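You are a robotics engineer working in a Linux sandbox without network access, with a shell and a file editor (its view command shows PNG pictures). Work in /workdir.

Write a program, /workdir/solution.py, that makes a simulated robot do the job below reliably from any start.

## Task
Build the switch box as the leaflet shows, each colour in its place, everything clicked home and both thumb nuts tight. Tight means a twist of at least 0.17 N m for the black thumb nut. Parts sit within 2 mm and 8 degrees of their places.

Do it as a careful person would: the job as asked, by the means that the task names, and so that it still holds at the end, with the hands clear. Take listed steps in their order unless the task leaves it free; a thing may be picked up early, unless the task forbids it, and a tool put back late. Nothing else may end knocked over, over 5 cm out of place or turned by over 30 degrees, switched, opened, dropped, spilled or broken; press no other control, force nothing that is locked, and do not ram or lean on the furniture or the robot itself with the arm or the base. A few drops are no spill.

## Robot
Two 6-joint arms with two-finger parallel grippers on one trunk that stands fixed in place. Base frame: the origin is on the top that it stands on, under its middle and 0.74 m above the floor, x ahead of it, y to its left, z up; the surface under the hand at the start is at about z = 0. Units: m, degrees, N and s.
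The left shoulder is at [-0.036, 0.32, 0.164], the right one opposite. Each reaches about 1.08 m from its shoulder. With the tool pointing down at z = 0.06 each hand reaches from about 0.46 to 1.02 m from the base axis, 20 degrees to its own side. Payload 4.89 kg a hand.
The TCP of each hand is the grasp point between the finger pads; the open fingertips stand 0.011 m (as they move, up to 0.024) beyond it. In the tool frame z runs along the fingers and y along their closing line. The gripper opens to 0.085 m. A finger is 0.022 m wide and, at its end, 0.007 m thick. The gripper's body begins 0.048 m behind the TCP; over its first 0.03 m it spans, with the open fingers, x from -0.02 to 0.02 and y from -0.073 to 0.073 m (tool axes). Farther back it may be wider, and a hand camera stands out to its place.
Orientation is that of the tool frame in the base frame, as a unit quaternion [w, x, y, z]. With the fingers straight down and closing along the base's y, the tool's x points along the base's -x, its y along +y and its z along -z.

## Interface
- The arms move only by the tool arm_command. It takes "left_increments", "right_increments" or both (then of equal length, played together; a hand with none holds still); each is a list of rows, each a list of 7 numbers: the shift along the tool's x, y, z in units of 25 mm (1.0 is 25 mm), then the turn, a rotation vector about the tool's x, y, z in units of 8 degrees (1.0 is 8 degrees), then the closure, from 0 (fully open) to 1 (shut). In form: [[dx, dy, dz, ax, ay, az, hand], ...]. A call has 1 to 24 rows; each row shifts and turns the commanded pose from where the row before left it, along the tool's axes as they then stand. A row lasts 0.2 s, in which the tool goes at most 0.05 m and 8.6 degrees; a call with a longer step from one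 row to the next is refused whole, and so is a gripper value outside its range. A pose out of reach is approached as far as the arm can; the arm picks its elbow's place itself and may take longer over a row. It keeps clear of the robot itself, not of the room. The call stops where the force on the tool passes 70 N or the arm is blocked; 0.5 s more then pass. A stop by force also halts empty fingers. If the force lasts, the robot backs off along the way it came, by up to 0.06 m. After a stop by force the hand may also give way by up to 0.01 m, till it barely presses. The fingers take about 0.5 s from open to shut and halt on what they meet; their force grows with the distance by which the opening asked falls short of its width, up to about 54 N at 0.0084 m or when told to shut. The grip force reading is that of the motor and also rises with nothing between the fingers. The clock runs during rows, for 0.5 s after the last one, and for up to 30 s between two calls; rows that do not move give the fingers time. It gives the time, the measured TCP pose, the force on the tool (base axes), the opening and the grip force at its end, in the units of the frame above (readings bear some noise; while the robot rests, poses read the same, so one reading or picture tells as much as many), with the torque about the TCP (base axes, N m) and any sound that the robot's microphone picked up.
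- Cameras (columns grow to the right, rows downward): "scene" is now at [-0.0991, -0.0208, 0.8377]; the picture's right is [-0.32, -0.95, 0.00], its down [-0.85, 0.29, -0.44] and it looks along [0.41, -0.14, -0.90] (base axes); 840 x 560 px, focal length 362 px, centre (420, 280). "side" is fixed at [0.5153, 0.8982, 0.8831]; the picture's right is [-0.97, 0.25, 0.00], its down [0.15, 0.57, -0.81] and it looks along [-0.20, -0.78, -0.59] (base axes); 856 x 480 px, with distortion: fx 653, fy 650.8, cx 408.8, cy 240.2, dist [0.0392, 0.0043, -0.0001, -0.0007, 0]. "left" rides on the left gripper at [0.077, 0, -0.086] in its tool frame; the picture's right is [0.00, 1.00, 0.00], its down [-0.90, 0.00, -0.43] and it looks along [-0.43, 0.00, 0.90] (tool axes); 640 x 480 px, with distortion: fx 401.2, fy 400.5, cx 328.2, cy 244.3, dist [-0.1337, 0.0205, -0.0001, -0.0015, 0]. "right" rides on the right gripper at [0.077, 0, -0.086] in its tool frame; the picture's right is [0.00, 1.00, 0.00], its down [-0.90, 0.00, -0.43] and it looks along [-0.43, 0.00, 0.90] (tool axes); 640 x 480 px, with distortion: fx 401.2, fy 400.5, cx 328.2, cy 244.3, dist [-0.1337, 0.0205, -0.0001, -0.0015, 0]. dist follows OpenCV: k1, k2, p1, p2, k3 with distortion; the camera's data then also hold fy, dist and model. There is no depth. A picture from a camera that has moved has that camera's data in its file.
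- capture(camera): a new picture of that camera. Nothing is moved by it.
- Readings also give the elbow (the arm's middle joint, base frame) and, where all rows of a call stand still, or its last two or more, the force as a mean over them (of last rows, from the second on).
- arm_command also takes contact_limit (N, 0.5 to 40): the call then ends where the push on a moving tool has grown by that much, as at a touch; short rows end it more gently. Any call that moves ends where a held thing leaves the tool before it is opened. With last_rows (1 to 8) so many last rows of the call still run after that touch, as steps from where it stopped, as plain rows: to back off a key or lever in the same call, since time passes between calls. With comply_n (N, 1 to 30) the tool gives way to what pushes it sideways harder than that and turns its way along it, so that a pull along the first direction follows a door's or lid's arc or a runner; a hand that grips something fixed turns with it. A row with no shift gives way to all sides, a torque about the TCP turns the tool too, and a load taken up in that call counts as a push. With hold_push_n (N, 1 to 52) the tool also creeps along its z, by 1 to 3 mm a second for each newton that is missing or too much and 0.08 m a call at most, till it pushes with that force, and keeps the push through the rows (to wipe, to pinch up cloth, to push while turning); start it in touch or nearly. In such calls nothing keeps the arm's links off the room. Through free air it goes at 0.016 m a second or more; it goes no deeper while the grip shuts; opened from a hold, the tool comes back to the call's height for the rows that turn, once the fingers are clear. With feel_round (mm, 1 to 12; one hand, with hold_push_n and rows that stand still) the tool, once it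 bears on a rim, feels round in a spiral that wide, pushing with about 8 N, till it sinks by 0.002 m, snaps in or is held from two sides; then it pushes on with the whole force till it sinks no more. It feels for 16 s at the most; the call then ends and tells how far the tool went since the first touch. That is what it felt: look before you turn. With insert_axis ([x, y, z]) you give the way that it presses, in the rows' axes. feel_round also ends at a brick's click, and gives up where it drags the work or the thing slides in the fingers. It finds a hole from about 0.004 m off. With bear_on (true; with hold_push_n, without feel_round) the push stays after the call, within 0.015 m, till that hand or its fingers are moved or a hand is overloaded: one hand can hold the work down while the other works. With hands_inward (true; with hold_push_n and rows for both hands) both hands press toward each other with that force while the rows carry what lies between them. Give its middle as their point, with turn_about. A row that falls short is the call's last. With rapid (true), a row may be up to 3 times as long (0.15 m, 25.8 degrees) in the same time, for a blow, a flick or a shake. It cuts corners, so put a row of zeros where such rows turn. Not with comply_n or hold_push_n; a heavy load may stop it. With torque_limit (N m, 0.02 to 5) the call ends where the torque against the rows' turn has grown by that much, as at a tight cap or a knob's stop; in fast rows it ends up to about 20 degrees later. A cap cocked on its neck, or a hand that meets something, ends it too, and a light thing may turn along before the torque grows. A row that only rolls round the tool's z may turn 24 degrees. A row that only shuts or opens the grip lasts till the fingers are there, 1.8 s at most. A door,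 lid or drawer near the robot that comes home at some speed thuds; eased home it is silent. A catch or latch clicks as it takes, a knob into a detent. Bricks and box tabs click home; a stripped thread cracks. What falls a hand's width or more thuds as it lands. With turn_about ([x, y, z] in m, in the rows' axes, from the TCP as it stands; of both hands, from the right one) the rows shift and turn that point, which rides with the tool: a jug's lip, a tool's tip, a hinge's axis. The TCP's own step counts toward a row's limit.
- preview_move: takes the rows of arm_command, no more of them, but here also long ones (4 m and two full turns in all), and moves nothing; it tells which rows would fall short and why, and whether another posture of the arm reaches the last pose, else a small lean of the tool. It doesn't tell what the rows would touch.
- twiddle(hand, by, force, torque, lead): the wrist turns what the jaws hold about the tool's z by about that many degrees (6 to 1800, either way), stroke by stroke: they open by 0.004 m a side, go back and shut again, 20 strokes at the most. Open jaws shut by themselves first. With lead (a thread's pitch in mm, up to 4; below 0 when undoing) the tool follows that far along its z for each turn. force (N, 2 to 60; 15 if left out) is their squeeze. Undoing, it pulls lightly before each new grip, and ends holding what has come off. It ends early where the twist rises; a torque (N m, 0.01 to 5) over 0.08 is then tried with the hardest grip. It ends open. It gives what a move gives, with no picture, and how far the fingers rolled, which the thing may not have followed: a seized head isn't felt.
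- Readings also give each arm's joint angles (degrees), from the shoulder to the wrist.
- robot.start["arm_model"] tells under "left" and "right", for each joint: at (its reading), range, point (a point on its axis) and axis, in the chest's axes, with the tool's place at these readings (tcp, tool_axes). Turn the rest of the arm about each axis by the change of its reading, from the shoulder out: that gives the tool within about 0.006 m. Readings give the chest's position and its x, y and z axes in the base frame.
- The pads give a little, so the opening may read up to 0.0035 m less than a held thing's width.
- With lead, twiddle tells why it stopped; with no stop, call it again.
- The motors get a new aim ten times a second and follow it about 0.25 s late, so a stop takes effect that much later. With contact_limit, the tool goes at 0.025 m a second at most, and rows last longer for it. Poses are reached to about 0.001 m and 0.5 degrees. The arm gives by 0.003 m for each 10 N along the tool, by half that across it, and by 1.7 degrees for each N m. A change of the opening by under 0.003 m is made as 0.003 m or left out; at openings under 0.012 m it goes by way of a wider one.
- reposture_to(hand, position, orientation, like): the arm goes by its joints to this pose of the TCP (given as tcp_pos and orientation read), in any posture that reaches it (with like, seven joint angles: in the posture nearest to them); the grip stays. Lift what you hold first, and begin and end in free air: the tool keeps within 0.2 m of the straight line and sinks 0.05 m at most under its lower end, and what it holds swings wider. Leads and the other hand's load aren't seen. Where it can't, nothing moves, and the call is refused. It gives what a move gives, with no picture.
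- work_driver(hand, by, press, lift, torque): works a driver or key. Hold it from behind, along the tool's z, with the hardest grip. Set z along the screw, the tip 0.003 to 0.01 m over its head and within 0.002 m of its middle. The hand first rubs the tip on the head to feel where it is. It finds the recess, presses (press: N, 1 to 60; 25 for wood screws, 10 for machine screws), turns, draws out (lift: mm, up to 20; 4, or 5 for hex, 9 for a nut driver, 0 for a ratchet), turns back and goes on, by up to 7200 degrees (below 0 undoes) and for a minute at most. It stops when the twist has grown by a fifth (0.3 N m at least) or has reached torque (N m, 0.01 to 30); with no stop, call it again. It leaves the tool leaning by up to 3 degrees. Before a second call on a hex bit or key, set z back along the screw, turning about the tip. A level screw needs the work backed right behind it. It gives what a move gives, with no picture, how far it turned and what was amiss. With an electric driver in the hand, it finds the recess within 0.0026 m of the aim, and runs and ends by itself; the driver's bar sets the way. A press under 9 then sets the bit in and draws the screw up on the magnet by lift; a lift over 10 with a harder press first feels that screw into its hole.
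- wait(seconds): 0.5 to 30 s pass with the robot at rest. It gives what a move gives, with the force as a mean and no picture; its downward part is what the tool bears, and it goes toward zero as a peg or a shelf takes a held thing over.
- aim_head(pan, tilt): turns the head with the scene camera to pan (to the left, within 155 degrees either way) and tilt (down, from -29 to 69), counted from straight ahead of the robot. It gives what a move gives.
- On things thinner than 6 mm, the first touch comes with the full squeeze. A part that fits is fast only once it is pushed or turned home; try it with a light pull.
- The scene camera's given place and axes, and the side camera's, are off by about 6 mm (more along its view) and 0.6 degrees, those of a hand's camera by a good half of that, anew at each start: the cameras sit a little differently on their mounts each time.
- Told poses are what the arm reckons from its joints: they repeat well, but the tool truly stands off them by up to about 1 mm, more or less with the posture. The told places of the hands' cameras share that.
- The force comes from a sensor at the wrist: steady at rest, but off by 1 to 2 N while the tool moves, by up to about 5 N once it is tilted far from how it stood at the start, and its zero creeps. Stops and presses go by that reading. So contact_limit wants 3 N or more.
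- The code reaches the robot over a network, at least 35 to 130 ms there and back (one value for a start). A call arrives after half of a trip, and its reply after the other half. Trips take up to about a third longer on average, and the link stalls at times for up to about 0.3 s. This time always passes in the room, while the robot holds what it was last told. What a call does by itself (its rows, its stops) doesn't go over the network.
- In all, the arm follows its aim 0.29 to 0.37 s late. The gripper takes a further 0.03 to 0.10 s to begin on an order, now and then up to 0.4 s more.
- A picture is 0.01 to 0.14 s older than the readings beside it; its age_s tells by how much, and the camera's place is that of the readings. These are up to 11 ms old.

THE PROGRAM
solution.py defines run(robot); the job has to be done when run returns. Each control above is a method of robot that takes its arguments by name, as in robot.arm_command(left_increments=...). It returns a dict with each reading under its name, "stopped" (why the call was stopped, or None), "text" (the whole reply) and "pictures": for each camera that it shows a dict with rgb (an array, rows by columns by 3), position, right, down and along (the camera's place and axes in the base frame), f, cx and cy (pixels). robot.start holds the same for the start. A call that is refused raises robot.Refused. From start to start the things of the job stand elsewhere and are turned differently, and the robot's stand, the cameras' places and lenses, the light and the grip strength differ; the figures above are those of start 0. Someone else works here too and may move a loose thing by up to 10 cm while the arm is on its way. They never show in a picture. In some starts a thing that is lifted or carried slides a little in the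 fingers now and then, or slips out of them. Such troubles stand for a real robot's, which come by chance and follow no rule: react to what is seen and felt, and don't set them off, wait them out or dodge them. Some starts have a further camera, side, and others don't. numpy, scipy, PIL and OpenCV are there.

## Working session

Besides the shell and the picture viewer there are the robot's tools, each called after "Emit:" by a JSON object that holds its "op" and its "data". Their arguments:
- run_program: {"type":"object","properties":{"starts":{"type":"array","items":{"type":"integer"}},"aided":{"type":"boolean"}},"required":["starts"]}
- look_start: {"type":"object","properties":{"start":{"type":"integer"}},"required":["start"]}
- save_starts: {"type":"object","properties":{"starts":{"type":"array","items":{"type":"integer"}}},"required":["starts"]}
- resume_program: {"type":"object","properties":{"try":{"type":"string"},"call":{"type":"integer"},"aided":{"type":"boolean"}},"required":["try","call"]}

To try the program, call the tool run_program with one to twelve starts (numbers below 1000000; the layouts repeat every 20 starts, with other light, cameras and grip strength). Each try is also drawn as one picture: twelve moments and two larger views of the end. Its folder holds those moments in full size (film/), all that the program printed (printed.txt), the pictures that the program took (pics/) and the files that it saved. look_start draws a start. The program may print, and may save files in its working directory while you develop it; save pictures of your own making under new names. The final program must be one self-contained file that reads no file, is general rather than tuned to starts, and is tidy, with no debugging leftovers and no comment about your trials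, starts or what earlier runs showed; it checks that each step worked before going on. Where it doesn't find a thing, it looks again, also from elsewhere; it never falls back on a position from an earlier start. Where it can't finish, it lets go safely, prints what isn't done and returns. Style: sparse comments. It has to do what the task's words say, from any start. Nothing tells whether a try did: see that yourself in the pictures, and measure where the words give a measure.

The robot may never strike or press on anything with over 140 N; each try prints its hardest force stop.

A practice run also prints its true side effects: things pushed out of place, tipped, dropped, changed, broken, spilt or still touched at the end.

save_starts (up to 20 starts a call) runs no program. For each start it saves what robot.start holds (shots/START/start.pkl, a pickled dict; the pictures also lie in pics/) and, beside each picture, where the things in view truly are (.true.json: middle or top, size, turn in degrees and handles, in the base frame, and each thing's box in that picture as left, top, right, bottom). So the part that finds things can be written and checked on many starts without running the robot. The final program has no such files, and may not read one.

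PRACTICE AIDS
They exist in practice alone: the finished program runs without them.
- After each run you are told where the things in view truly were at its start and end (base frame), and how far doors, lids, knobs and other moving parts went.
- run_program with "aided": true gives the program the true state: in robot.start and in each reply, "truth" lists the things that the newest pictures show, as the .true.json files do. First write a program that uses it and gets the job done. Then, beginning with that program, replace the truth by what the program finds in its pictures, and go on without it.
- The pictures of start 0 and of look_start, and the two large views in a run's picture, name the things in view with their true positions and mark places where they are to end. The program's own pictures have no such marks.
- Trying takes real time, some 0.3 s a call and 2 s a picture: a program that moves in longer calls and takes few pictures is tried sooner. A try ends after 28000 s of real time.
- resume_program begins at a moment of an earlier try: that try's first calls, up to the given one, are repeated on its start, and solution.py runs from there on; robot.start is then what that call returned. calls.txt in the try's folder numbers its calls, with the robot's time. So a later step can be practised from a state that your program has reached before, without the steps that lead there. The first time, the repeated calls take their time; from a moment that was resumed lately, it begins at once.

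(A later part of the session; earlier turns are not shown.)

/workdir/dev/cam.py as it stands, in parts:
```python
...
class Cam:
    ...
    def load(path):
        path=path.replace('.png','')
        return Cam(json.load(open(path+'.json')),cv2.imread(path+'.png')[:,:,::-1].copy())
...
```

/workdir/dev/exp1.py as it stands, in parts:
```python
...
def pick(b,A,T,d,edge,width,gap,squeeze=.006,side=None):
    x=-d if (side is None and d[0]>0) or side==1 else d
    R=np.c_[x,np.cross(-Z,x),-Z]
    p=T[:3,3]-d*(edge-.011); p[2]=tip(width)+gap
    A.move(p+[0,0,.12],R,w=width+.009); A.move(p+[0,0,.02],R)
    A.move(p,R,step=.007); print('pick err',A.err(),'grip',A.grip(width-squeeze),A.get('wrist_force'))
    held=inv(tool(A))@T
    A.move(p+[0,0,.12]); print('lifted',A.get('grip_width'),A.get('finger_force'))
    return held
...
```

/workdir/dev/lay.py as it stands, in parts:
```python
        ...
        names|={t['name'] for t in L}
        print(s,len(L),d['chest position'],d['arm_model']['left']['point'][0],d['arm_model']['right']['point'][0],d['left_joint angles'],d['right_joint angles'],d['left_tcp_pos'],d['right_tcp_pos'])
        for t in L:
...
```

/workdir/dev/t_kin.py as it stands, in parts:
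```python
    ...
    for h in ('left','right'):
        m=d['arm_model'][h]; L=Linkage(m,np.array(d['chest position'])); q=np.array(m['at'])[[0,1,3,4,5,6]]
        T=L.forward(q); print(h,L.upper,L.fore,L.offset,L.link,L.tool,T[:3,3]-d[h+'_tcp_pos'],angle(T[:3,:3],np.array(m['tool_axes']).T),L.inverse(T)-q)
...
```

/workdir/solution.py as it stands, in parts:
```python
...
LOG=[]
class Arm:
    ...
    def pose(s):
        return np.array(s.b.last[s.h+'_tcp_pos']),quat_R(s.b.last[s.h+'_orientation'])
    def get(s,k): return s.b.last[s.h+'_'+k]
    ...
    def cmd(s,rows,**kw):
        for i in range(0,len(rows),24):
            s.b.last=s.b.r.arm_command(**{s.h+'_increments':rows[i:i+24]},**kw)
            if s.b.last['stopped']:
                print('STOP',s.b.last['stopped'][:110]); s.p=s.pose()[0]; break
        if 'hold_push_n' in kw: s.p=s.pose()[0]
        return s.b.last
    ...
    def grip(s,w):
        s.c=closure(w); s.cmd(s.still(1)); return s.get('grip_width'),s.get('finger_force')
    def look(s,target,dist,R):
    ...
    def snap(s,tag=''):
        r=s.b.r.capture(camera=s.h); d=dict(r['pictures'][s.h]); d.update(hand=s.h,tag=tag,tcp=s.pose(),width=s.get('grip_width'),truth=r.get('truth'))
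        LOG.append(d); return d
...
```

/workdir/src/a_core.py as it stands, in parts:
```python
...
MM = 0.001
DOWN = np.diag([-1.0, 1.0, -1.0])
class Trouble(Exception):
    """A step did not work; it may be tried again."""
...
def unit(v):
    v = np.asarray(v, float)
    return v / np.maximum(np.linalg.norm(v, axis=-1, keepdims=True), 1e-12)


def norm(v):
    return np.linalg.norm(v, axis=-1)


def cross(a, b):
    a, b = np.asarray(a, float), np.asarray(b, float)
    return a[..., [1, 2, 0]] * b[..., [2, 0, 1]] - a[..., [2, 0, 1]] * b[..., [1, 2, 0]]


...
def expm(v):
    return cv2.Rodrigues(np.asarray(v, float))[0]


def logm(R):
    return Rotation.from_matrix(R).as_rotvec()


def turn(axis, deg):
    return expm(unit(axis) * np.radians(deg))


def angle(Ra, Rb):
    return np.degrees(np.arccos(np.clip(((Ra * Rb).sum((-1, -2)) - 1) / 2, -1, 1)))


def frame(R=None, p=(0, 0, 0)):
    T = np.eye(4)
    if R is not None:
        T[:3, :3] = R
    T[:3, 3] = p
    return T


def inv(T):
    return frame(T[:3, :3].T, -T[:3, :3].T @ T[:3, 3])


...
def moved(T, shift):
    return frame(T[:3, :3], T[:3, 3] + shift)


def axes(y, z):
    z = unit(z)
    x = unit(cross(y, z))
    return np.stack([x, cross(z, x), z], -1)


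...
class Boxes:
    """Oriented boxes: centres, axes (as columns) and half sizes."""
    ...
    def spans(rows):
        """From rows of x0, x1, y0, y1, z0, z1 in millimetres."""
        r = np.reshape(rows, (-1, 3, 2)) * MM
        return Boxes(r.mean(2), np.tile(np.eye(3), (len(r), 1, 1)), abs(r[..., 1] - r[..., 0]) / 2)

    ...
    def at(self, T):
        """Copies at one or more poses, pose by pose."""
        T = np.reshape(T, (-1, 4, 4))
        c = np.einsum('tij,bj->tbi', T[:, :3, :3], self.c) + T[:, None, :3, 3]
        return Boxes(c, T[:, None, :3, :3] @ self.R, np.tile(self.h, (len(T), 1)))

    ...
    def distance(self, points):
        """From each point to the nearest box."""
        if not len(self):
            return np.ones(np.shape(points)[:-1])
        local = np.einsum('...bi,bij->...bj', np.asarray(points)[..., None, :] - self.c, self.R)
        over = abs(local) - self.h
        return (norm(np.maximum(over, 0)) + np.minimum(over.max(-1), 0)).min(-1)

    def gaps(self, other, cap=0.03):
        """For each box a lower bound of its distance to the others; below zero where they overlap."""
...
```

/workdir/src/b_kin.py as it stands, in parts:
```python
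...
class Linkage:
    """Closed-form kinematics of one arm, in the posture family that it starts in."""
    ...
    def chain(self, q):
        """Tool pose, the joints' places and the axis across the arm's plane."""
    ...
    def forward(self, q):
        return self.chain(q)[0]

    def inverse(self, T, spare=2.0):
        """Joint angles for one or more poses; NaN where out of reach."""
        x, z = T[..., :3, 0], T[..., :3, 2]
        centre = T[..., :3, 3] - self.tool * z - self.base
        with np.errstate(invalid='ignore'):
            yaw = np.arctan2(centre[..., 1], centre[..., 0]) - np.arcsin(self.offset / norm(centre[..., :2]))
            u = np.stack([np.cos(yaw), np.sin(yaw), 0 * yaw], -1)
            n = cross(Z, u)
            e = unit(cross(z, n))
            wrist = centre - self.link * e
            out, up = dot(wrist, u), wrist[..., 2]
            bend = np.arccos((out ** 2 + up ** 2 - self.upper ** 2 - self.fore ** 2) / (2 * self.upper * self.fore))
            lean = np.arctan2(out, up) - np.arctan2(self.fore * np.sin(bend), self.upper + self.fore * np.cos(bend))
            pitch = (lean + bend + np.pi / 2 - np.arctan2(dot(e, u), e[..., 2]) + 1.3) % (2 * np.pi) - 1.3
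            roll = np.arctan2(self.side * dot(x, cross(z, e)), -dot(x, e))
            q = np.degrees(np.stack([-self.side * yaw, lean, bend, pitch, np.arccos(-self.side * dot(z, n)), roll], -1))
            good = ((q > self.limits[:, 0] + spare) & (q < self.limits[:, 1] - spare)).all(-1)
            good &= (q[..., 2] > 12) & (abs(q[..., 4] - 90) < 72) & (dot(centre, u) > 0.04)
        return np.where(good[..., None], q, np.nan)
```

View /workdir/tmp/a.png

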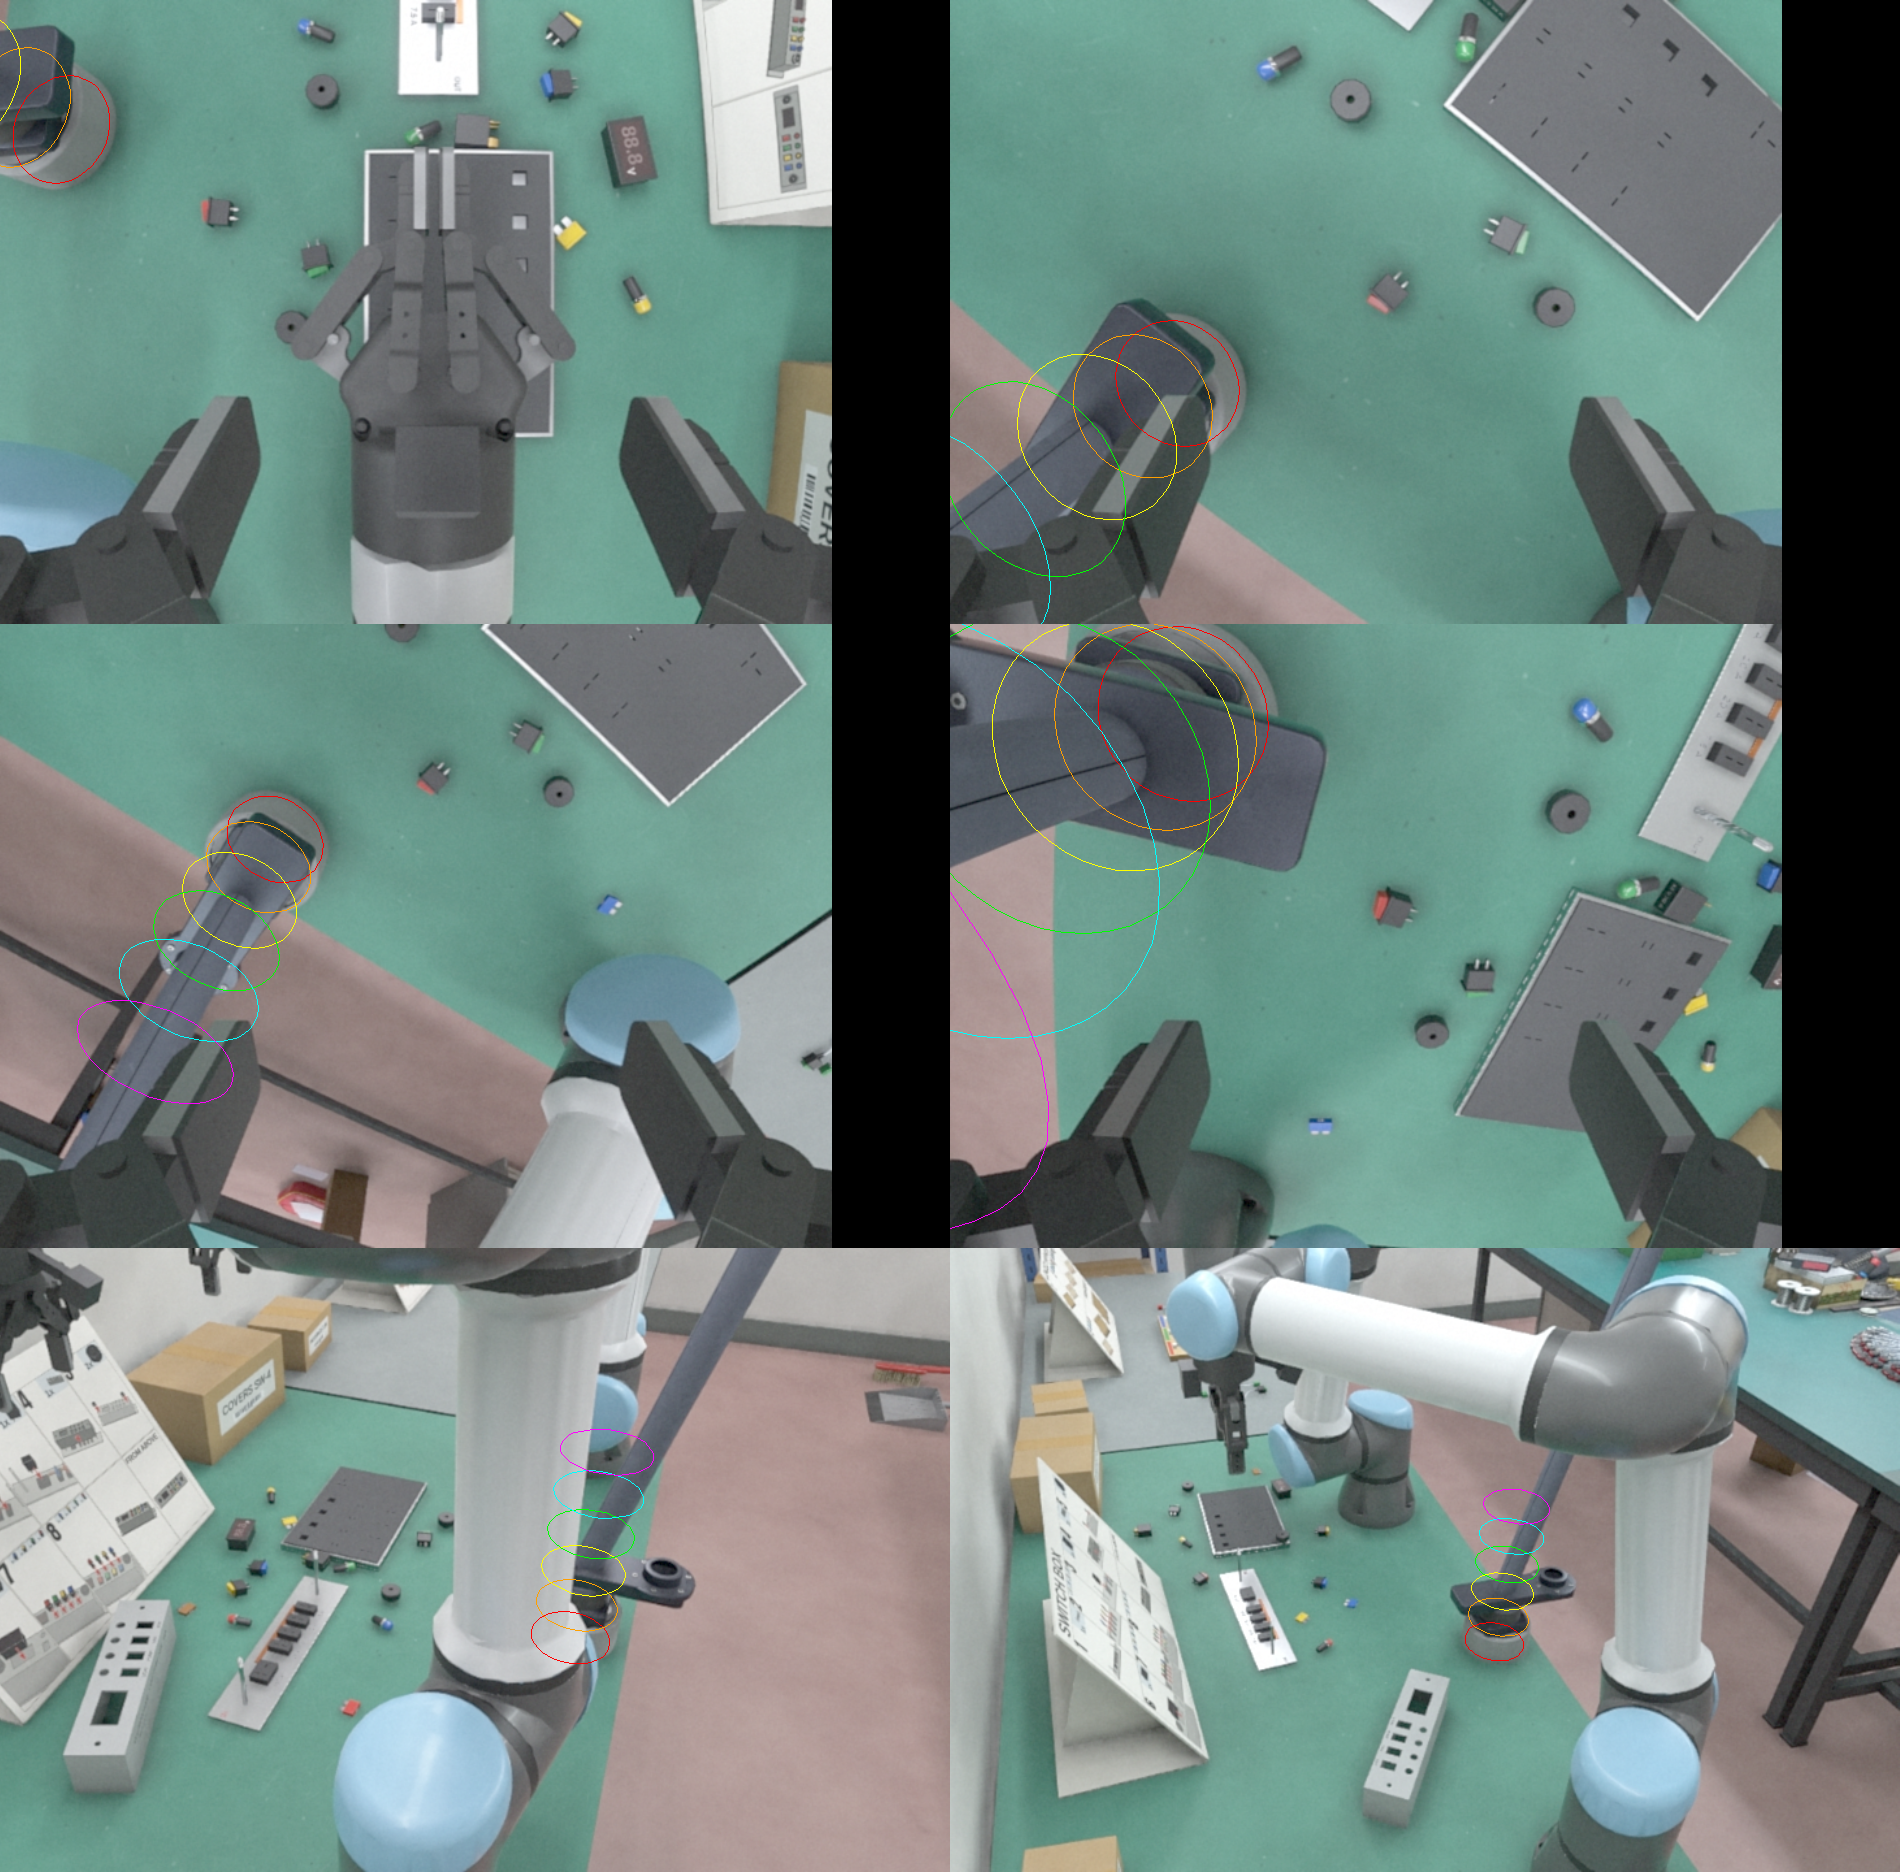

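```bash
cd /workdir; cat >> src/b_kin.py <<'E'

    def balls(self, q):
        """Spheres that cover the links; also their radii and the link of each."""
        T, elbow, wrist, centre, n = self.chain(q)
        side = n * np.sign(self.offset)
        base = self.base + 0 * n
        corner = wrist + abs(self.offset) * side
        links = [(base * [1, 1, 0] + 0.02 * Z, base * [1, 1, 0] + 0.03 * Z, 0.078, 1),
                 (base * [1, 1, 0] + 0.07 * Z, base + 0.02 * Z, 0.064, 4),
                 (base + 0.04 * side, base + 0.15 * side, 0.068, 4),
                 (base + 0.138 * side, elbow + 0.138 * side, 0.056, 12),
                 (elbow, elbow + 0.15 * side, 0.066, 5),
                 (elbow + 0.007 * side, wrist + 0.007 * side, 0.047, 12),
                 (wrist - 0.01 * side, corner, 0.047, 5),
                 (corner, centre, 0.047, 4),
                 (centre - 0.015 * T[..., :3, 2], centre + 0.1 * T[..., :3, 2], 0.044, 5)]
        places = [a[..., None, :] + np.linspace(0, 1, k)[:, None] * (b - a)[..., None, :] for a, b, _, k in links]
        counts = [link[3] for link in links]
        return np.concatenate(places, -2), np.repeat([link[2] for link in links], counts), np.repeat(range(9), counts)


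def tip(width):
    """How far the fingertips stand beyond the TCP."""
    return np.interp(width / MM, [13, 20.7, 25.5, 33.7, 42.9, 57, 70, 85], [24.6, 24.3, 24, 23.4, 22.3, 19.9, 16.6, 11.1]) * MM


def strut(a, b, wide, thick):
    a, b = np.array([0, *a]) * MM, np.array([0, *b]) * MM
    return Boxes((a + b) / 2, axes(cross(b - a, X), b - a), (wide * MM, thick * MM, norm(b - a) / 2))


def gripper(width):
    """The hand in the tool frame; the first four boxes are the fingertips."""
    h, t, s = width / 2 / MM, tip(width) / MM, width / 0.085
    out = Boxes.spans([[-11, 11, k * h, k * (h + 7), t - 38, t] for k in (-1, 1)]
                      + [[-8.5, 8.5, k * (h + 7), k * (h + 13.5), t - 44, t - 6] for k in (-1, 1)]
                      + [[-13.5, 13.5, k * (h + 1), k * (h + 26 + 5 * s), t - 60, t - 45] for k in (-1, 1)])
    for k in (-1, 1):
        out += strut((k * (h + 23 + 6 * s), t - 50), (k * (62 + 5 * s), -73 - 25 * s), 14, 7.5)
        out += strut((k * (h + 7), t - 52), (k * 13, -88), 19.5, 6)
    return out + Boxes.spans([[-20, 20, -30, 30, -62, -48], [-30, 30, -44, 44, -105, -62], [-38, 38, -38, 38, -150, -95],
                              [-56, -35, -18, 18, -127, -83], [36, 99, -19, 19, -122, -82]])


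TABLE = Boxes.spans([-100, 800, -1500, 1500, -100, 0])
WALL = Boxes.spans([740, 900, -1500, 1500, 0, 1500])
MAST = (Boxes.spans([[-50, 50, -30, 30, 0, 45], [-30, 30, -50, 50, 0, 45], [-40, 40, -40, 40, 0, 75],
                     [-135, 70, -33, 33, 68, 104], [-200, -50, -70, 70, 760, 900]])
        + Boxes((-0.085, 0, 0.45), turn(Y, -11.5), (0.028, 0.025, 0.37)))
E
cat > src/c_view.py <<'E'


# ---------------------------------------------------------------- pictures

def camera_pose(picture):
    u, _, v = np.linalg.svd(np.array([picture['right'], picture['down'], picture['along']], float).T)
    return frame(u @ v, picture['position'])


class View:
    """A picture with its lens and its place."""

    def __init__(self, picture, T=None):
        self.rgb = np.ascontiguousarray(picture['rgb'][..., :3])
        self.T = camera_pose(picture) if T is None else T
        self.focal = np.array([picture['f'], picture.get('fy', picture['f'])], float)
        self.centre = np.array([picture['cx'], picture['cy']], float)
        self.dist = np.array(picture.get('dist', [0] * 5), float)
        self.size = np.array(self.rgb.shape[1::-1])
        self.screens = []
        self.cache = {}

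    @property
    def eye(self):
        return self.T[:3, 3]

    def project(self, points):
        q = (np.asarray(points, float) - self.eye) @ self.T[:3, :3]
        depth = np.maximum(q[..., 2], 1e-3)
        x, y = q[..., 0] / depth, q[..., 1] / depth
        r = np.minimum(x * x + y * y, 2.0)
        k1, k2, p1, p2, k3 = self.dist
        gain = 1 + r * (k1 + r * (k2 + r * k3))
        bent = np.stack([x * gain + 2 * p1 * x * y + p2 * (r + 2 * x * x), y * gain + p1 * (r + 2 * y * y) + 2 * p2 * x * y], -1)
        return bent * self.focal + self.centre

    def inside(self, pixels, border=2):
        return ((pixels > border) & (pixels < self.size - 1 - border)).all(-1)

    def sample(self, image, pixels, how=cv2.INTER_LINEAR):
        return cv2.remap(image, np.clip(pixels, -9, 9999).astype(np.float32), None, how)
E
cat > src/e_hand.py <<'E'


# ---------------------------------------------------------------- moving

class Hand:
    """One arm: its commanded pose, its grip and its camera."""

    def __init__(self, cell, name):
        start = cell.robot.start
        model = start['arm_model'][name]
        self.cell, self.name = cell, name
        self.linkage = Linkage(model, np.array(start['chest position']))
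        self.aim = self.pose
        self.opening = min(self.width, 0.085)
        self.load = None
        self.told = inv(self.pose) @ camera_pose(start['pictures'][name])
        self.mount = self.told

    def read(self, what):
        return np.array(self.cell.last[f'{self.name}_{what}'], float)

    @property
    def pose(self):
        return frame(Rotation.from_quat(np.roll(self.read('orientation'), -1)).as_matrix(), self.read('tcp_pos'))

    @property
    def width(self):
        return float(self.read('grip_width'))

    @property
    def force(self):
        return self.read('wrist_force')

    @property
    def joints(self):
        return self.read('joint angles')[[0, 1, 3, 4, 5, 6]]

    @property
    def other(self):
        return next(hand for hand in self.cell.hands if hand is not self)

    def body(self, width=None):
        own = gripper(self.width if width is None else width)
        return own + self.load.shape.boxes.at(self.load.grip) if self.load else own

    def follow(self, poses, **options):
        """Play one row for each pose; returns why it was stopped, if it was."""
        closure = float(np.clip(1 - self.opening / 0.085, 0, 1))
        for first in range(0, len(poses), 24):
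            rows = []
            for T in poses[first:first + 24]:
                rows.append(increment(self.aim, T) + [closure])
                self.aim = T
            stopped = self.cell.call('arm_command', **{self.name + '_increments': rows}, **options)
            if stopped or 'hold_push_n' in options:
                self.aim = frame(self.aim[:3, :3], self.pose[:3, 3]) if angle(self.aim[:3, :3], self.pose[:3, :3]) < 1 else self.pose
                return stopped
        return None

    def line(self, T, step=0.04, rest=0, **options):
        return self.follow(between(self.aim, T, step) + [T] * rest, **options)

    def rest(self, rows=2, **options):
        return self.follow([self.aim] * rows, **options)

    def grip(self, opening):
        self.opening = opening
        self.rest(1)
        return self.width

    def resync(self):
        """In free air the measured pose has to be the commanded one; tells whether it was."""
        now = self.pose
        if norm(now[:3, 3] - self.aim[:3, 3]) < 0.002 and angle(now[:3, :3], self.aim[:3, :3]) < 1.0:
            return True
        self.aim = now
        return False

    def picture(self):
        shot = self.cell.robot.capture(camera=self.name)['pictures'][self.name]
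        tool = camera_pose(shot) @ inv(self.told)
        view = View(shot, tool @ self.mount)
        view.tool, view.width, view.hand = tool, self.width, self.name
        return view

    def looking(self, target, distance, R, row=-0.2):
        """The tool pose with axes R whose camera sees the target from that distance."""
        sight = self.mount[:3, :3] @ unit([0, row, 1])
        return frame(R, target - R @ (self.mount[:3, 3] + distance * sight))


def increment(Ta, Tb):
    step = inv(Ta) @ Tb
    return [float(v) for v in (*step[:3, 3] / 0.025, *np.degrees(logm(step[:3, :3])) / 8)]


def between(Ta, Tb, step=0.04):
    spin = logm(Ta[:3, :3].T @ Tb[:3, :3])
    shift = Tb[:3, 3] - Ta[:3, 3]
    n = max(1, int(np.ceil(max(norm(shift) / step, np.degrees(norm(spin)) / 8) - 1e-6)))
    return [frame(Ta[:3, :3] @ expm(spin * k / n), Ta[:3, 3] + shift * k / n) for k in range(1, n + 1)]


def spread(corners, step):
    parts = [np.linspace(a, b, int(abs(b - a).max() / step) + 2) for a, b in zip(corners, corners[1:])]
    return np.concatenate(parts)


class Cell:
    """Both arms and what stands round them."""

    def __init__(self, robot):
        self.robot, self.last = robot, robot.start
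        self.hands = [Hand(self, 'left'), Hand(self, 'right')]
        self.furniture = Boxes.spans([[500, 740, -900, 900, 0, 130], [580, 740, -400, 500, 0, 215]])
        self.things = []
        self.random = np.random.default_rng(1)

    def call(self, name, **arguments):
        self.last = getattr(self.robot, name)(**arguments)
        return self.last['stopped']

    def obstacles(self, skip=()):
        out = self.furniture + WALL
        for thing in self.things:
            if thing.T is not None and thing.grip is None and thing not in skip:
                out += thing.shape.boxes.at(thing.T)
        return out

    def arm_gap(self, hand, q, body, room):
        """Spare room of the links and of the hand against the robot's own parts, for each posture."""
        places, radii, link = hand.linkage.balls(q)
        boxes = body.at(hand.linkage.forward(q))
        gap = ((room + TABLE + MAST).distance(places[:, link > 2]) - radii[link > 2]).min(1) - 0.012
        gap = np.minimum(gap, boxes.gaps(MAST).reshape(len(q), -1).min(1) - 0.008)
        for near, far in ((link < 4, link > 5), (link == 5, link == 8)):
            apart = norm(places[:, near, None] - places[:, None, far]) - radii[near, None] - radii[far]
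            gap = np.minimum(gap, apart.min((1, 2)) - 0.008)
        T = hand.linkage.forward(q)
        local = np.einsum('nbi,nij->nbj', places[:, link < 6] - T[:, None, :3, 3], T[:, :3, :3])
        return np.minimum(gap, (body.distance(local) - radii[link < 6]).min(1) - 0.01)

    def mutual_gap(self, hand, q, body, still, still_body, hands=True):
        """Spare room against the other arm in the posture still."""
        places, radii, _ = hand.linkage.balls(q)
        theirs = hand.other.linkage.balls(still)[0]
        their_boxes = still_body.at(hand.other.linkage.forward(still))
        T = hand.linkage.forward(q)
        local = np.einsum('nbi,nij->nbj', theirs - T[:, None, :3, 3], T[:, :3, :3])
        gap = (norm(places[:, :, None] - theirs) - radii[:, None] - radii).min((1, 2)) - 0.025
        gap = np.minimum(gap, (their_boxes.distance(places) - radii).min(1) - 0.015)
        gap = np.minimum(gap, (body.distance(local) - radii).min(1) - 0.015)
        if hands:
            gap = np.minimum(gap, body.at(T).gaps(their_boxes).reshape(len(q), -1).min(1) - 0.012)
        return gap

    def free(self, hand, q, body, room, still=None):
        """Spare room for travelling through these postures."""
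        boxes = body.at(hand.linkage.forward(q))
        gap = np.minimum(boxes.gaps(room + TABLE).reshape(len(q), -1).min(1) - 0.012, self.arm_gap(hand, q, body, room))
        if still is not None:
            gap = np.minimum(gap, self.mutual_gap(hand, q, body, still, hand.other.body()))
        return gap

    def route(self, hand, goal, body, tries=60):
        """Postures that lead to the goal without coming nearer to anything than the ends are."""
        start, room, still = hand.joints, self.obstacles(), hand.other.joints
        ends = np.minimum(self.free(hand, np.array([start, goal]), body, room, still), 0) - 0.001

        def passable(corners):
            for step in (9, 2):
                q = spread(corners, step)
                fade = [np.clip(1.5 - abs(q - end).max(1) / 10, 0, 1) for end in (start, goal)]
                if (self.free(hand, q, body, room, still) < np.minimum(ends[0] * fade[0], ends[1] * fade[1])).any():
                    return False
            return True

        def raised(q, by):
            return hand.linkage.inverse(moved(hand.linkage.forward(q), by * Z))

        options = [[], [raised((start + goal) / 2, 0.05)], [raised(start, 0.05), raised(goal, 0.05)],
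                   [raised((start + goal) / 2, 0.15)], [raised(start, 0.12), raised(goal, 0.12)]]
        for k in range(tries):
            spots = [(start + goal) / 2] if k % 2 else [start, goal]
            vias = [q + self.random.normal(size=6) * [1, 1, 1, 1, 0.5, 1.5] * (10 + k / 3) - [0, 10, 0, 0, 0, 0] for q in spots]
            options.append([hand.linkage.inverse(hand.linkage.forward(q)) for q in vias])
        for vias in options:
            if np.isfinite(vias).all() and passable([start, *vias, goal]):
                return [*vias, goal]
        return None

    def drive(self, hand, corners, T=None, rest=0):
        """Follow a path of postures with rows of the longest allowed length."""
        path = hand.linkage.forward(spread([hand.joints, *corners], 0.25))
        if T is not None:
            path = np.r_[path, [T]]
        rows, last = [], hand.aim
        for before, now in zip(path, path[1:]):
            if norm(now[:3, 3] - last[:3, 3]) > 0.048 or angle(now[:3, :3], last[:3, :3]) > 8.4:
                rows.append(before)
                last = before
        stopped = hand.follow(rows + [path[-1]] * (1 + rest))
        return hand.resync() and not stopped

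    def step_aside(self, hand, postures, body, far=False):
        """Move this arm out of the way of the other one's postures."""
        start = hand.joints
        spots = [np.array([swing, lean, bend, lean + bend, 90, np.clip(start[5], -150, 150)])
                 for swing in (-70, -45, -20, 5, 30) for lean, bend in ((-12, 104), (-35, 108), (-55, 100))]
        spots.sort(key=lambda q: norm((q - start) * [1.5, 1.5, 1, 0.5, 0.3, 0]))
        for need in (0.12, 0.05, 0.01, -0.005)[0 if far else 1:]:
            for q in spots:
                if self.mutual_gap(hand.other, postures, body, q, hand.body(), False).min() > need:
                    corners = self.route(hand, q, hand.body(), 20)
                    if corners:
                        return self.drive(hand, corners)
        return False

    def travel(self, hand, T, opening=None, then=(), rest=0, together=False):
        """Go to T by a clear way; the other arm also makes room for the poses that come then."""
        postures = hand.linkage.inverse(np.array([T, *then]))
        if not np.isfinite(postures).all():
            raise Trouble('out of reach')
        body = hand.body() if opening is None else hand.body() + gripper(opening)
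        other = hand.other
        if not together and self.mutual_gap(hand, postures, body, other.joints, other.body()).min() < 0.005:
            self.step_aside(other, postures, body)
        for attempt in range(3):
            corners = self.route(hand, postures[0], body, 60 if attempt or together else 6)
            if corners:
                hand.opening = hand.opening if opening is None else opening
                if self.drive(hand, corners, T, rest) or norm(hand.pose[:3, 3] - T[:3, 3]) < 0.004 and not hand.line(T):
                    return
            if not together:
                self.step_aside(other, spread([hand.joints, postures[0]], 8), body, far=attempt > 0)
        raise Trouble('no clear way')
E
cat > dev/survey0.py <<'E'

import pickle,time
def tilted(yaw,pitch=0,roll=0): return turn(Z,yaw)@turn(X,roll)@turn(Y,pitch)@DOWN
def run(robot):
    cell=Cell(robot); LOG=[]; t0=time.time()
    # (x, y, yaw, pitch, distance, opening)
    plan=[(.40,.12,0,22,.42,.085),(.48,.40,20,25,.42,.085),(.20,.22,80,10,.40,.05),(.14,.08,120,12,.38,.02),(.33,.10,110,20,.36,.085),(.30,-.05,-80,10,.36,.085),(.16,-.12,-100,10,.38,.085)]
    for hand in cell.hands:
        s=hand.linkage.side
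        for x,y,yaw,pitch,d,w in plan:
            T=hand.looking(np.array([x,s*y,0]),d,tilted(s*yaw,pitch),-.15)
            try: cell.travel(hand,T,w,rest=1)
            except Trouble as e: print('trouble',hand.name,x,y,e,T[:3,3]); continue
            r=robot.capture(camera=hand.name); p=dict(r['pictures'][hand.name]); p.update(hand=hand.name,width=hand.width,told=hand.told,truth=r.get('truth'),q=hand.joints,oq=hand.other.joints,ow=hand.other.width); LOG.append(p)
            print(hand.name,T[:3,3].round(3),hand.joints,cell.last['clock'],round(time.time()-t0,1))
    print(cell.hands[0].told.round(4),cell.hands[1].told.round(4))
    pickle.dump(LOG,open('log.pkl','wb'))
E
cat src/a_core.py src/b_kin.py src/c_view.py src/e_hand.py dev/survey0.py > solution.py; python3 -c "import solution"
```

```text
(no output)
```

Emit:
{"op": "run_program", "data": {"starts": [0,5,13], "aided": true}}

```text
start 0: the program ran to its end; ended at 48 s after 33 calls; force stops 0; side effects: none; picture: runs/015_start0/film.png
truly, at the start (base frame, m): steel chassis middle [0.348, -0.152, 0.036], turned 95.0 degrees; grey cover middle [0.208, 0.186, 0.028], turned 56.0 degrees; brown blade fuse middle [0.256, -0.612, 0.002], turned -174.0 degrees; blue blade fuse middle [0.19, -0.147, 0.002], turned -35.0 degrees; yellow blade fuse middle [0.275, -0.128, 0.002], turned 130.0 degrees; plug-in relay middle [0.504, -0.44, 0.008], turned -92.0 degrees; black thumb nut middle [0.263, -0.336, 0.021], turned -103.0 degrees; black thumb nut middle [0.403, -0.574, 0.008], turned -20.0 degrees; panel voltmeter middle [0.226, -0.518, 0.011], turned 97.0 degrees; red rocker switch middle [0.422, -0.267, 0.007], turned 27.0 degrees; green rocker switch middle [0.439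, -0.495, 0.007], turned 70.0 degrees; yellow rocker switch middle [0.184, -0.358, 0.007], turned -17.0 degrees; blue rocker switch middle [0.228, -0.209, 0.007], turned -36.0 degrees; red pilot lamp middle [0.26, -0.051, 0.006], turned 26.0 degrees; green pilot lamp middle [0.573, -0.389, 0.006], turned 137.0 degrees; yellow pilot lamp middle [0.432, -0.384, 0.006], turned 122.0 degrees
truly, at the end (base frame, m): steel chassis middle [0.348, -0.152, 0.036], turned 95.0 degrees; grey cover middle [0.208, 0.186, 0.028], turned 56.0 degrees; brown blade fuse middle [0.256, -0.612, 0.002], turned -174.0 degrees; blue blade fuse middle [0.19, -0.147, 0.002], turned -35.0 degrees; yellow blade fuse middle [0.275, -0.128, 0.002], turned 130.0 degrees; plug-in relay middle [0.504, -0.44, 0.008], turned -92.0 degrees; black thumb nut middle [0.263, -0.336, 0.021], turned -103.0 degrees; black thumb nut middle [0.403, -0.574, 0.008], turned -20.0 degrees; panel voltmeter middle [0.226, -0.518, 0.011], turned 97.0 degrees; red rocker switch middle [0.422, -0.267, 0.007], turned 27.0 degrees; green rocker switch middle [0.439, -0.495, 0.007], turned 70.0 degrees; yellow rocker switch middle [0.184, -0.358, 0.007], turned -17.0 degrees; blue rocker switch middle [0.228, -0.209, 0.007], turned -36.0 degrees; red pilot lamp middle [0.26, -0.051, 0.006], turned 26.0 degrees; yellow pilot lamp middle [0.432, -0.384, 0.006], turned 122.0 degrees
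left [0.477 0.12  0.31 ] [17.3 11.9 79.4 70.3 83.4 16.1] 1.9 1.8
left [0.567 0.432 0.306] [-17.3  14.7  76.4  66.   88.7   2.6] 4.4 3.8
left [0.202 0.233 0.299] [  4.5 -48.9 124.8  74.9  80.   84.4] 7.4 6.2
left [0.127 0.102 0.279] [ 52.5 -35.4 127.8 104.3  88.2 172.6] 9.5 8.0
left [0.308 0.159 0.253] [ 11.9 -33.1 131.7 109.3  73.2 123.8] 11.5 9.8
left [ 0.303 -0.068  0.26 ] [ 51.3  11.5  88.3  90.9  94.6 -28.1] 18.1 14.2
left [ 0.158 -0.135  0.28 ] [ 68.5  13.5  83.   88.2  95.1 -30.8] 22.7 17.5
right [ 0.476 -0.121  0.31 ] [17.5 12.1 79.2 70.2 83.6 16.4] 27.6 20.8
right [ 0.567 -0.432  0.306] [-17.3  14.7  76.6  66.2  88.8   2.7] 30.0 22.8
right [ 0.202 -0.233  0.299] [  4.5 -48.9 124.8  75.1  79.9  84.4] 33.1 25.2
right [ 0.127 -0.101  0.279] [ 52.6 -35.1 127.6 104.3  88.6 172.7] 35.1 26.9
right [ 0.308 -0.158  0.253] [ 12.2 -33.1 131.9 110.   73.3 123.9] 37.2 28.7
right [0.304 0.067 0.26 ] [ 51.2  11.5  88.4  91.1  94.6 -28.4] 46.3 34.4
right [0.158 0.135 0.279] [ 68.4  13.7  82.8  87.8  95.2 -31.2] 48.1 36.0
[[ 3.000e-04 -9.030e-01 -4.296e-01  7.720e-02]
 [ 1.000e+00  7.000e-04 -7.000e-04 -1.000e-04]
 [ 9.000e-04 -4.296e-01  9.030e-01 -8.560e-02]
 [ 0.000e+00  0.000e+00  0.000e+00  1.000e+00]] [[-6.000e-04 -9.030e-01 -4.297e-01  7.690e-02]
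 [ 1.000e+00 -5.000e-04 -4.000e-04  7.000e-04]
 [ 1.000e-04 -4.297e-01  9.030e-01 -8.580e-02]
 [ 0.000e+00  0.000e+00  0.000e+00  1.000e+00]]

start 5: the program ran to its end; ended at 44 s after 32 calls; force stops 0; side effects: none; picture: runs/015_start5/film.png
truly, at the start (base frame, m): steel chassis middle [0.402, 0.132, 0.036], turned -110.0 degrees; grey cover middle [0.254, 0.417, 0.028], turned -64.0 degrees; brown blade fuse middle [0.141, -0.152, 0.002], turned -168.0 degrees; red blade fuse middle [0.187, 0.14, 0.002], turned -72.0 degrees; blue blade fuse middle [0.443, -0.206, 0.002], turned 148.0 degrees; yellow blade fuse middle [0.107, -0.049, 0.002], turned -1.0 degrees; plug-in relay middle [0.097, 0.075, 0.008], turned 1.0 degrees; black thumb nut middle [0.308, -0.287, 0.008], turned 87.0 degrees; black thumb nut middle [0.287, -0.053, 0.021], turned 177.0 degrees; panel voltmeter middle [0.399, -0.038, 0.019], turned 5.0 degrees; red rocker switch middle [0.254, 0.112, 0.007], turned 114.0 degrees; green rocker switch middle [0.369, -0.295, 0.007], turned 80.0 degrees; yellow rocker switch middle [0.204, -0.329, 0.007], turned -94.0 degrees; blue rocker switch middle [0.164, -0.069, 0.007], turned 140.0 degrees; red pilot lamp middle [0.151, 0.088, 0.006], turned -131.0 degrees; green pilot lamp middle [0.505, -0.222, 0.006], turned 180.0 degrees
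truly, at the end (base frame, m): steel chassis middle [0.402, 0.132, 0.036], turned -110.0 degrees; grey cover middle [0.254, 0.417, 0.028], turned -64.0 degrees; brown blade fuse middle [0.141, -0.152, 0.002], turned -168.0 degrees; red blade fuse middle [0.187, 0.14, 0.002], turned -72.0 degrees; blue blade fuse middle [0.443, -0.206, 0.002], turned 148.0 degrees; yellow blade fuse middle [0.107, -0.049, 0.002], turned -1.0 degrees; plug-in relay middle [0.097, 0.075, 0.008], turned 1.0 degrees; black thumb nut middle [0.308, -0.287, 0.008], turned 87.0 degrees; black thumb nut middle [0.287, -0.053, 0.021], turned 177.0 degrees; panel voltmeter middle [0.399, -0.038, 0.019], turned 5.0 degrees; red rocker switch middle [0.254, 0.112, 0.007], turned 114.0 degrees; green rocker switch middle [0.369, -0.295, 0.007], turned 80.0 degrees; yellow rocker switch middle [0.204, -0.329, 0.007], turned -94.0 degrees; blue rocker switch middle [0.164, -0.069, 0.007], turned 140.0 degrees; red pilot lamp middle [0.151, 0.088, 0.006], turned -131.0 degrees; green pilot lamp middle [0.505, -0.222, 0.006], turned 180.0 degrees
left [0.475 0.12  0.31 ] [17.6 11.9 79.5 70.4 83.6 16.4] 1.6 1.5
left [0.566 0.431 0.306] [-17.2  14.4  76.8  66.3  88.8   2.5] 4.0 3.4
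left [0.202 0.231 0.299] [  5.  -48.6 124.7  75.2  80.1  85. ] 7.0 5.9
left [0.128 0.101 0.279] [ 52.7 -35.1 127.5 104.3  88.6 172.9] 9.0 7.7
left [0.309 0.158 0.253] [ 12.2 -32.9 131.6 109.6  73.2 123.9] 11.0 9.5
left [ 0.303 -0.066  0.26 ] [ 51.3  11.5  88.4  90.8  94.7 -28.1] 17.7 13.8
left [ 0.157 -0.134  0.279] [ 68.5  13.5  83.   87.8  95.1 -31. ] 19.5 15.4
right [ 0.475 -0.119  0.31 ] [17.5 11.9 79.5 70.3 83.5 16. ] 23.4 18.2
right [ 0.566 -0.431  0.306] [-17.1  14.7  76.5  66.   89.    2.5] 26.0 20.1
right [ 0.203 -0.232  0.299] [  4.9 -48.7 124.7  75.4  80.2  84.8] 29.0 22.5
right [ 0.128 -0.101  0.278] [ 52.3 -35.2 127.5 104.   88.3 172.3] 31.0 24.3
right [ 0.309 -0.158  0.252] [ 12.  -32.8 131.6 109.5  73.2 123.6] 33.0 26.1
right [0.302 0.067 0.259] [ 51.4  11.3  88.6  91.1  94.8 -28. ] 42.1 32.4
right [0.157 0.134 0.279] [ 68.6  13.4  83.3  88.1  95.2 -31.2] 43.9 33.9
[[ 2.300e-03 -9.023e-01 -4.311e-01  7.650e-02]
 [ 1.000e+00  2.300e-03  4.000e-04  1.000e-04]
 [ 6.000e-04 -4.311e-01  9.023e-01 -8.570e-02]
 [ 0.000e+00  0.000e+00  0.000e+00  1.000e+00]] [[ 2.300e-03 -9.020e-01 -4.318e-01  7.700e-02]
 [ 1.000e+00  2.300e-03  5.000e-04 -6.000e-04]
 [ 6.000e-04 -4.318e-01  9.020e-01 -8.590e-02]
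 [ 0.000e+00  0.000e+00  0.000e+00  1.000e+00]]

start 13: the program ran to its end; ended at 58 s after 40 calls; force stops 0; side effects: none; picture: runs/015_start13/film.png
truly, at the start (base frame, m): steel chassis middle [0.195, 0.173, 0.036], turned -45.0 degrees; grey cover middle [0.358, 0.161, 0.028], turned -93.0 degrees; brown blade fuse middle [0.422, -0.012, 0.002], turned 16.0 degrees; red blade fuse middle [0.055, -0.067, 0.002], turned 95.0 degrees; blue blade fuse middle [0.375, -0.037, 0.002], turned -134.0 degrees; yellow blade fuse middle [0.105, 0.033, 0.002], turned -167.0 degrees; plug-in relay middle [0.161, -0.06, 0.008], turned 163.0 degrees; black thumb nut middle [0.276, -0.267, 0.008], turned -168.0 degrees; black thumb nut middle [0.394, -0.257, 0.008], turned -46.0 degrees; panel voltmeter middle [0.276, 0.005, 0.011], turned -135.0 degrees; red rocker switch middle [0.446, -0.126, 0.007], turned -33.0 degrees; green rocker switch middle [0.352, 0.021, 0.007], turned -97.0 degrees; yellow rocker switch middle [0.375, -0.193, 0.007], turned -67.0 degrees; blue rocker switch middle [0.055, -0.156, 0.007], turned 155.0 degrees; red pilot lamp middle [0.093, -0.023, 0.006], turned -42.0 degrees; green pilot lamp middle [0.509, -0.015, 0.006], turned -163.0 degrees
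truly, at the end (base frame, m): steel chassis middle [0.195, 0.173, 0.036], turned -45.0 degrees; grey cover middle [0.358, 0.161, 0.028], turned -93.0 degrees; brown blade fuse middle [0.422, -0.012, 0.002], turned 16.0 degrees; red blade fuse middle [0.055, -0.067, 0.002], turned 95.0 degrees; blue blade fuse middle [0.375, -0.037, 0.002], turned -134.0 degrees; yellow blade fuse middle [0.105, 0.033, 0.002], turned -167.0 degrees; plug-in relay middle [0.161, -0.06, 0.008], turned 163.0 degrees; black thumb nut middle [0.276, -0.267, 0.008], turned -168.0 degrees; black thumb nut middle [0.394, -0.257, 0.008], turned -46.0 degrees; panel voltmeter middle [0.276, 0.005, 0.011], turned -135.0 degrees; red rocker switch middle [0.446, -0.126, 0.007], turned -33.0 degrees; green rocker switch middle [0.352, 0.021, 0.007], turned -97.0 degrees; yellow rocker switch middle [0.375, -0.193, 0.007], turned -67.0 degrees; blue rocker switch middle [0.055, -0.156, 0.007], turned 155.0 degrees; red pilot lamp middle [0.093, -0.023, 0.006], turned -42.0 degrees; green pilot lamp middle [0.509, -0.015, 0.006], turned -163.0 degrees
left [0.476 0.119 0.31 ] [17.5 12.  79.2 70.2 83.5 16.1] 1.6 1.5
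trouble left 0.48 0.4 no clear way [0.56697449 0.43075523 0.30569857]
left [0.203 0.232 0.299] [  4.9 -48.6 124.8  75.3  80.2  85. ] 13.9 9.4
left [0.128 0.102 0.279] [ 52.6 -35.1 127.6 104.3  88.7 172.6] 16.1 11.4
left [0.309 0.159 0.253] [ 11.8 -33.  131.7 109.5  72.9 123.2] 18.2 13.2
left [ 0.302 -0.067  0.26 ] [ 51.6  11.5  88.4  91.1  94.9 -28. ] 25.0 17.5
left [ 0.157 -0.134  0.279] [ 68.7  13.7  82.9  87.8  95.3 -30.9] 26.9 19.2
right [ 0.476 -0.121  0.31 ] [17.5 11.8 79.6 70.3 83.5 16.2] 31.7 22.5
trouble right 0.48 0.4 no clear way [ 0.56593843 -0.43196788  0.30524769]
right [ 0.201 -0.232  0.299] [  5.1 -48.6 124.7  75.2  80.2  84.7] 41.5 29.1
right [ 0.127 -0.101  0.278] [ 52.6 -35.1 127.5 104.1  88.4 172.8] 43.7 31.0
right [ 0.308 -0.158  0.252] [ 12.4 -32.8 131.5 109.4  73.4 123.9] 45.8 32.8
right [0.304 0.066 0.259] [ 51.4  11.4  88.6  91.2  94.8 -28.1] 55.2 39.0
right [0.158 0.134 0.279] [ 68.5  13.6  82.9  87.7  95.1 -31.3] 57.4 40.8
[[-1.100e-03 -9.025e-01 -4.307e-01  7.710e-02]
 [ 1.000e+00 -1.700e-03  1.100e-03  3.000e-04]
 [-1.700e-03 -4.307e-01  9.025e-01 -8.560e-02]
 [ 0.000e+00  0.000e+00  0.000e+00  1.000e+00]] [[-7.000e-04 -9.029e-01 -4.299e-01  7.640e-02]
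 [ 1.000e+00 -9.000e-04  2.000e-04  5.000e-04]
 [-6.000e-04 -4.299e-01  9.029e-01 -8.640e-02]
 [ 0.000e+00  0.000e+00  0.000e+00  1.000e+00]]
```

```bash
cd /workdir; ls runs; cat runs/*_start0/printed.txt; head -5 runs/*_start13/printed.txt;  ls -la --time-style=full-iso runs/01[5-7]*/{log.pkl,pics/000_left.png}
```

```text
002_start14
003_start14
004_start14
005_start14
006_start14
007_start14
008_start14
009_start14
010_start14
011_start14
012_start14
013_start14
014_start14
015_start0
015_start13
015_start5
left [0.477 0.12  0.31 ] [17.3 11.9 79.4 70.3 83.4 16.1] 1.9 1.8
left [0.567 0.432 0.306] [-17.3  14.7  76.4  66.   88.7   2.6] 4.4 3.8
left [0.202 0.233 0.299] [  4.5 -48.9 124.8  74.9  80.   84.4] 7.4 6.2
left [0.127 0.102 0.279] [ 52.5 -35.4 127.8 104.3  88.2 172.6] 9.5 8.0
left [0.308 0.159 0.253] [ 11.9 -33.1 131.7 109.3  73.2 123.8] 11.5 9.8
left [ 0.303 -0.068  0.26 ] [ 51.3  11.5  88.3  90.9  94.6 -28.1] 18.1 14.2
left [ 0.158 -0.135  0.28 ] [ 68.5  13.5  83.   88.2  95.1 -30.8] 22.7 17.5
right [ 0.476 -0.121  0.31 ] [17.5 12.1 79.2 70.2 83.6 16.4] 27.6 20.8
right [ 0.567 -0.432  0.306] [-17.3  14.7  76.6  66.2  88.8   2.7] 30.0 22.8
right [ 0.202 -0.233  0.299] [  4.5 -48.9 124.8  75.1  79.9  84.4] 33.1 25.2
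right [ 0.127 -0.101  0.279] [ 52.6 -35.1 127.6 104.3  88.6 172.7] 35.1 26.9
right [ 0.308 -0.158  0.253] [ 12.2 -33.1 131.9 110.   73.3 123.9] 37.2 28.7
right [0.304 0.067 0.26 ] [ 51.2  11.5  88.4  91.1  94.6 -28.4] 46.3 34.4
right [0.158 0.135 0.279] [ 68.4  13.7  82.8  87.8  95.2 -31.2] 48.1 36.0
[[ 3.000e-04 -9.030e-01 -4.296e-01  7.720e-02]
 [ 1.000e+00  7.000e-04 -7.000e-04 -1.000e-04]
 [ 9.000e-04 -4.296e-01  9.030e-01 -8.560e-02]
 [ 0.000e+00  0.000e+00  0.000e+00  1.000e+00]] [[-6.000e-04 -9.030e-01 -4.297e-01  7.690e-02]
 [ 1.000e+00 -5.000e-04 -4.000e-04  7.000e-04]
 [ 1.000e-04 -4.297e-01  9.030e-01 -8.580e-02]
 [ 0.000e+00  0.000e+00  0.000e+00  1.000e+00]]
left [0.476 0.119 0.31 ] [17.5 12.  79.2 70.2 83.5 16.1] 1.6 1.5
trouble left 0.48 0.4 no clear way [0.56697449 0.43075523 0.30569857]
left [0.203 0.232 0.299] [  4.9 -48.6 124.8  75.3  80.2  85. ] 13.9 9.4
left [0.128 0.102 0.279] [ 52.6 -35.1 127.6 104.3  88.7 172.6] 16.1 11.4
left [0.309 0.159 0.253] [ 11.8 -33.  131.7 109.5  72.9 123.2] 18.2 13.2
-rw-r--r-- 1 agent agent 12945047 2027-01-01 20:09:15.860021443 +0000 runs/015_start0/log.pkl
-rw-r--r-- 1 agent agent   446032 1970-01-01 00:00:00.000000000 +0000 runs/015_start0/pics/000_left.png
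-rw-r--r-- 1 agent agent 11095715 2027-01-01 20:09:19.412102112 +0000 runs/015_start13/log.pkl
-rw-r--r-- 1 agent agent   414583 1970-01-01 00:00:00.000000000 +0000 runs/015_start13/pics/000_left.png
-rw-r--r-- 1 agent agent 12945005 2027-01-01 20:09:13.336021336 +0000 runs/015_start5/log.pkl
-rw-r--r-- 1 agent agent   380800 1970-01-01 00:00:00.000000000 +0000 runs/015_start5/pics/000_left.png
```

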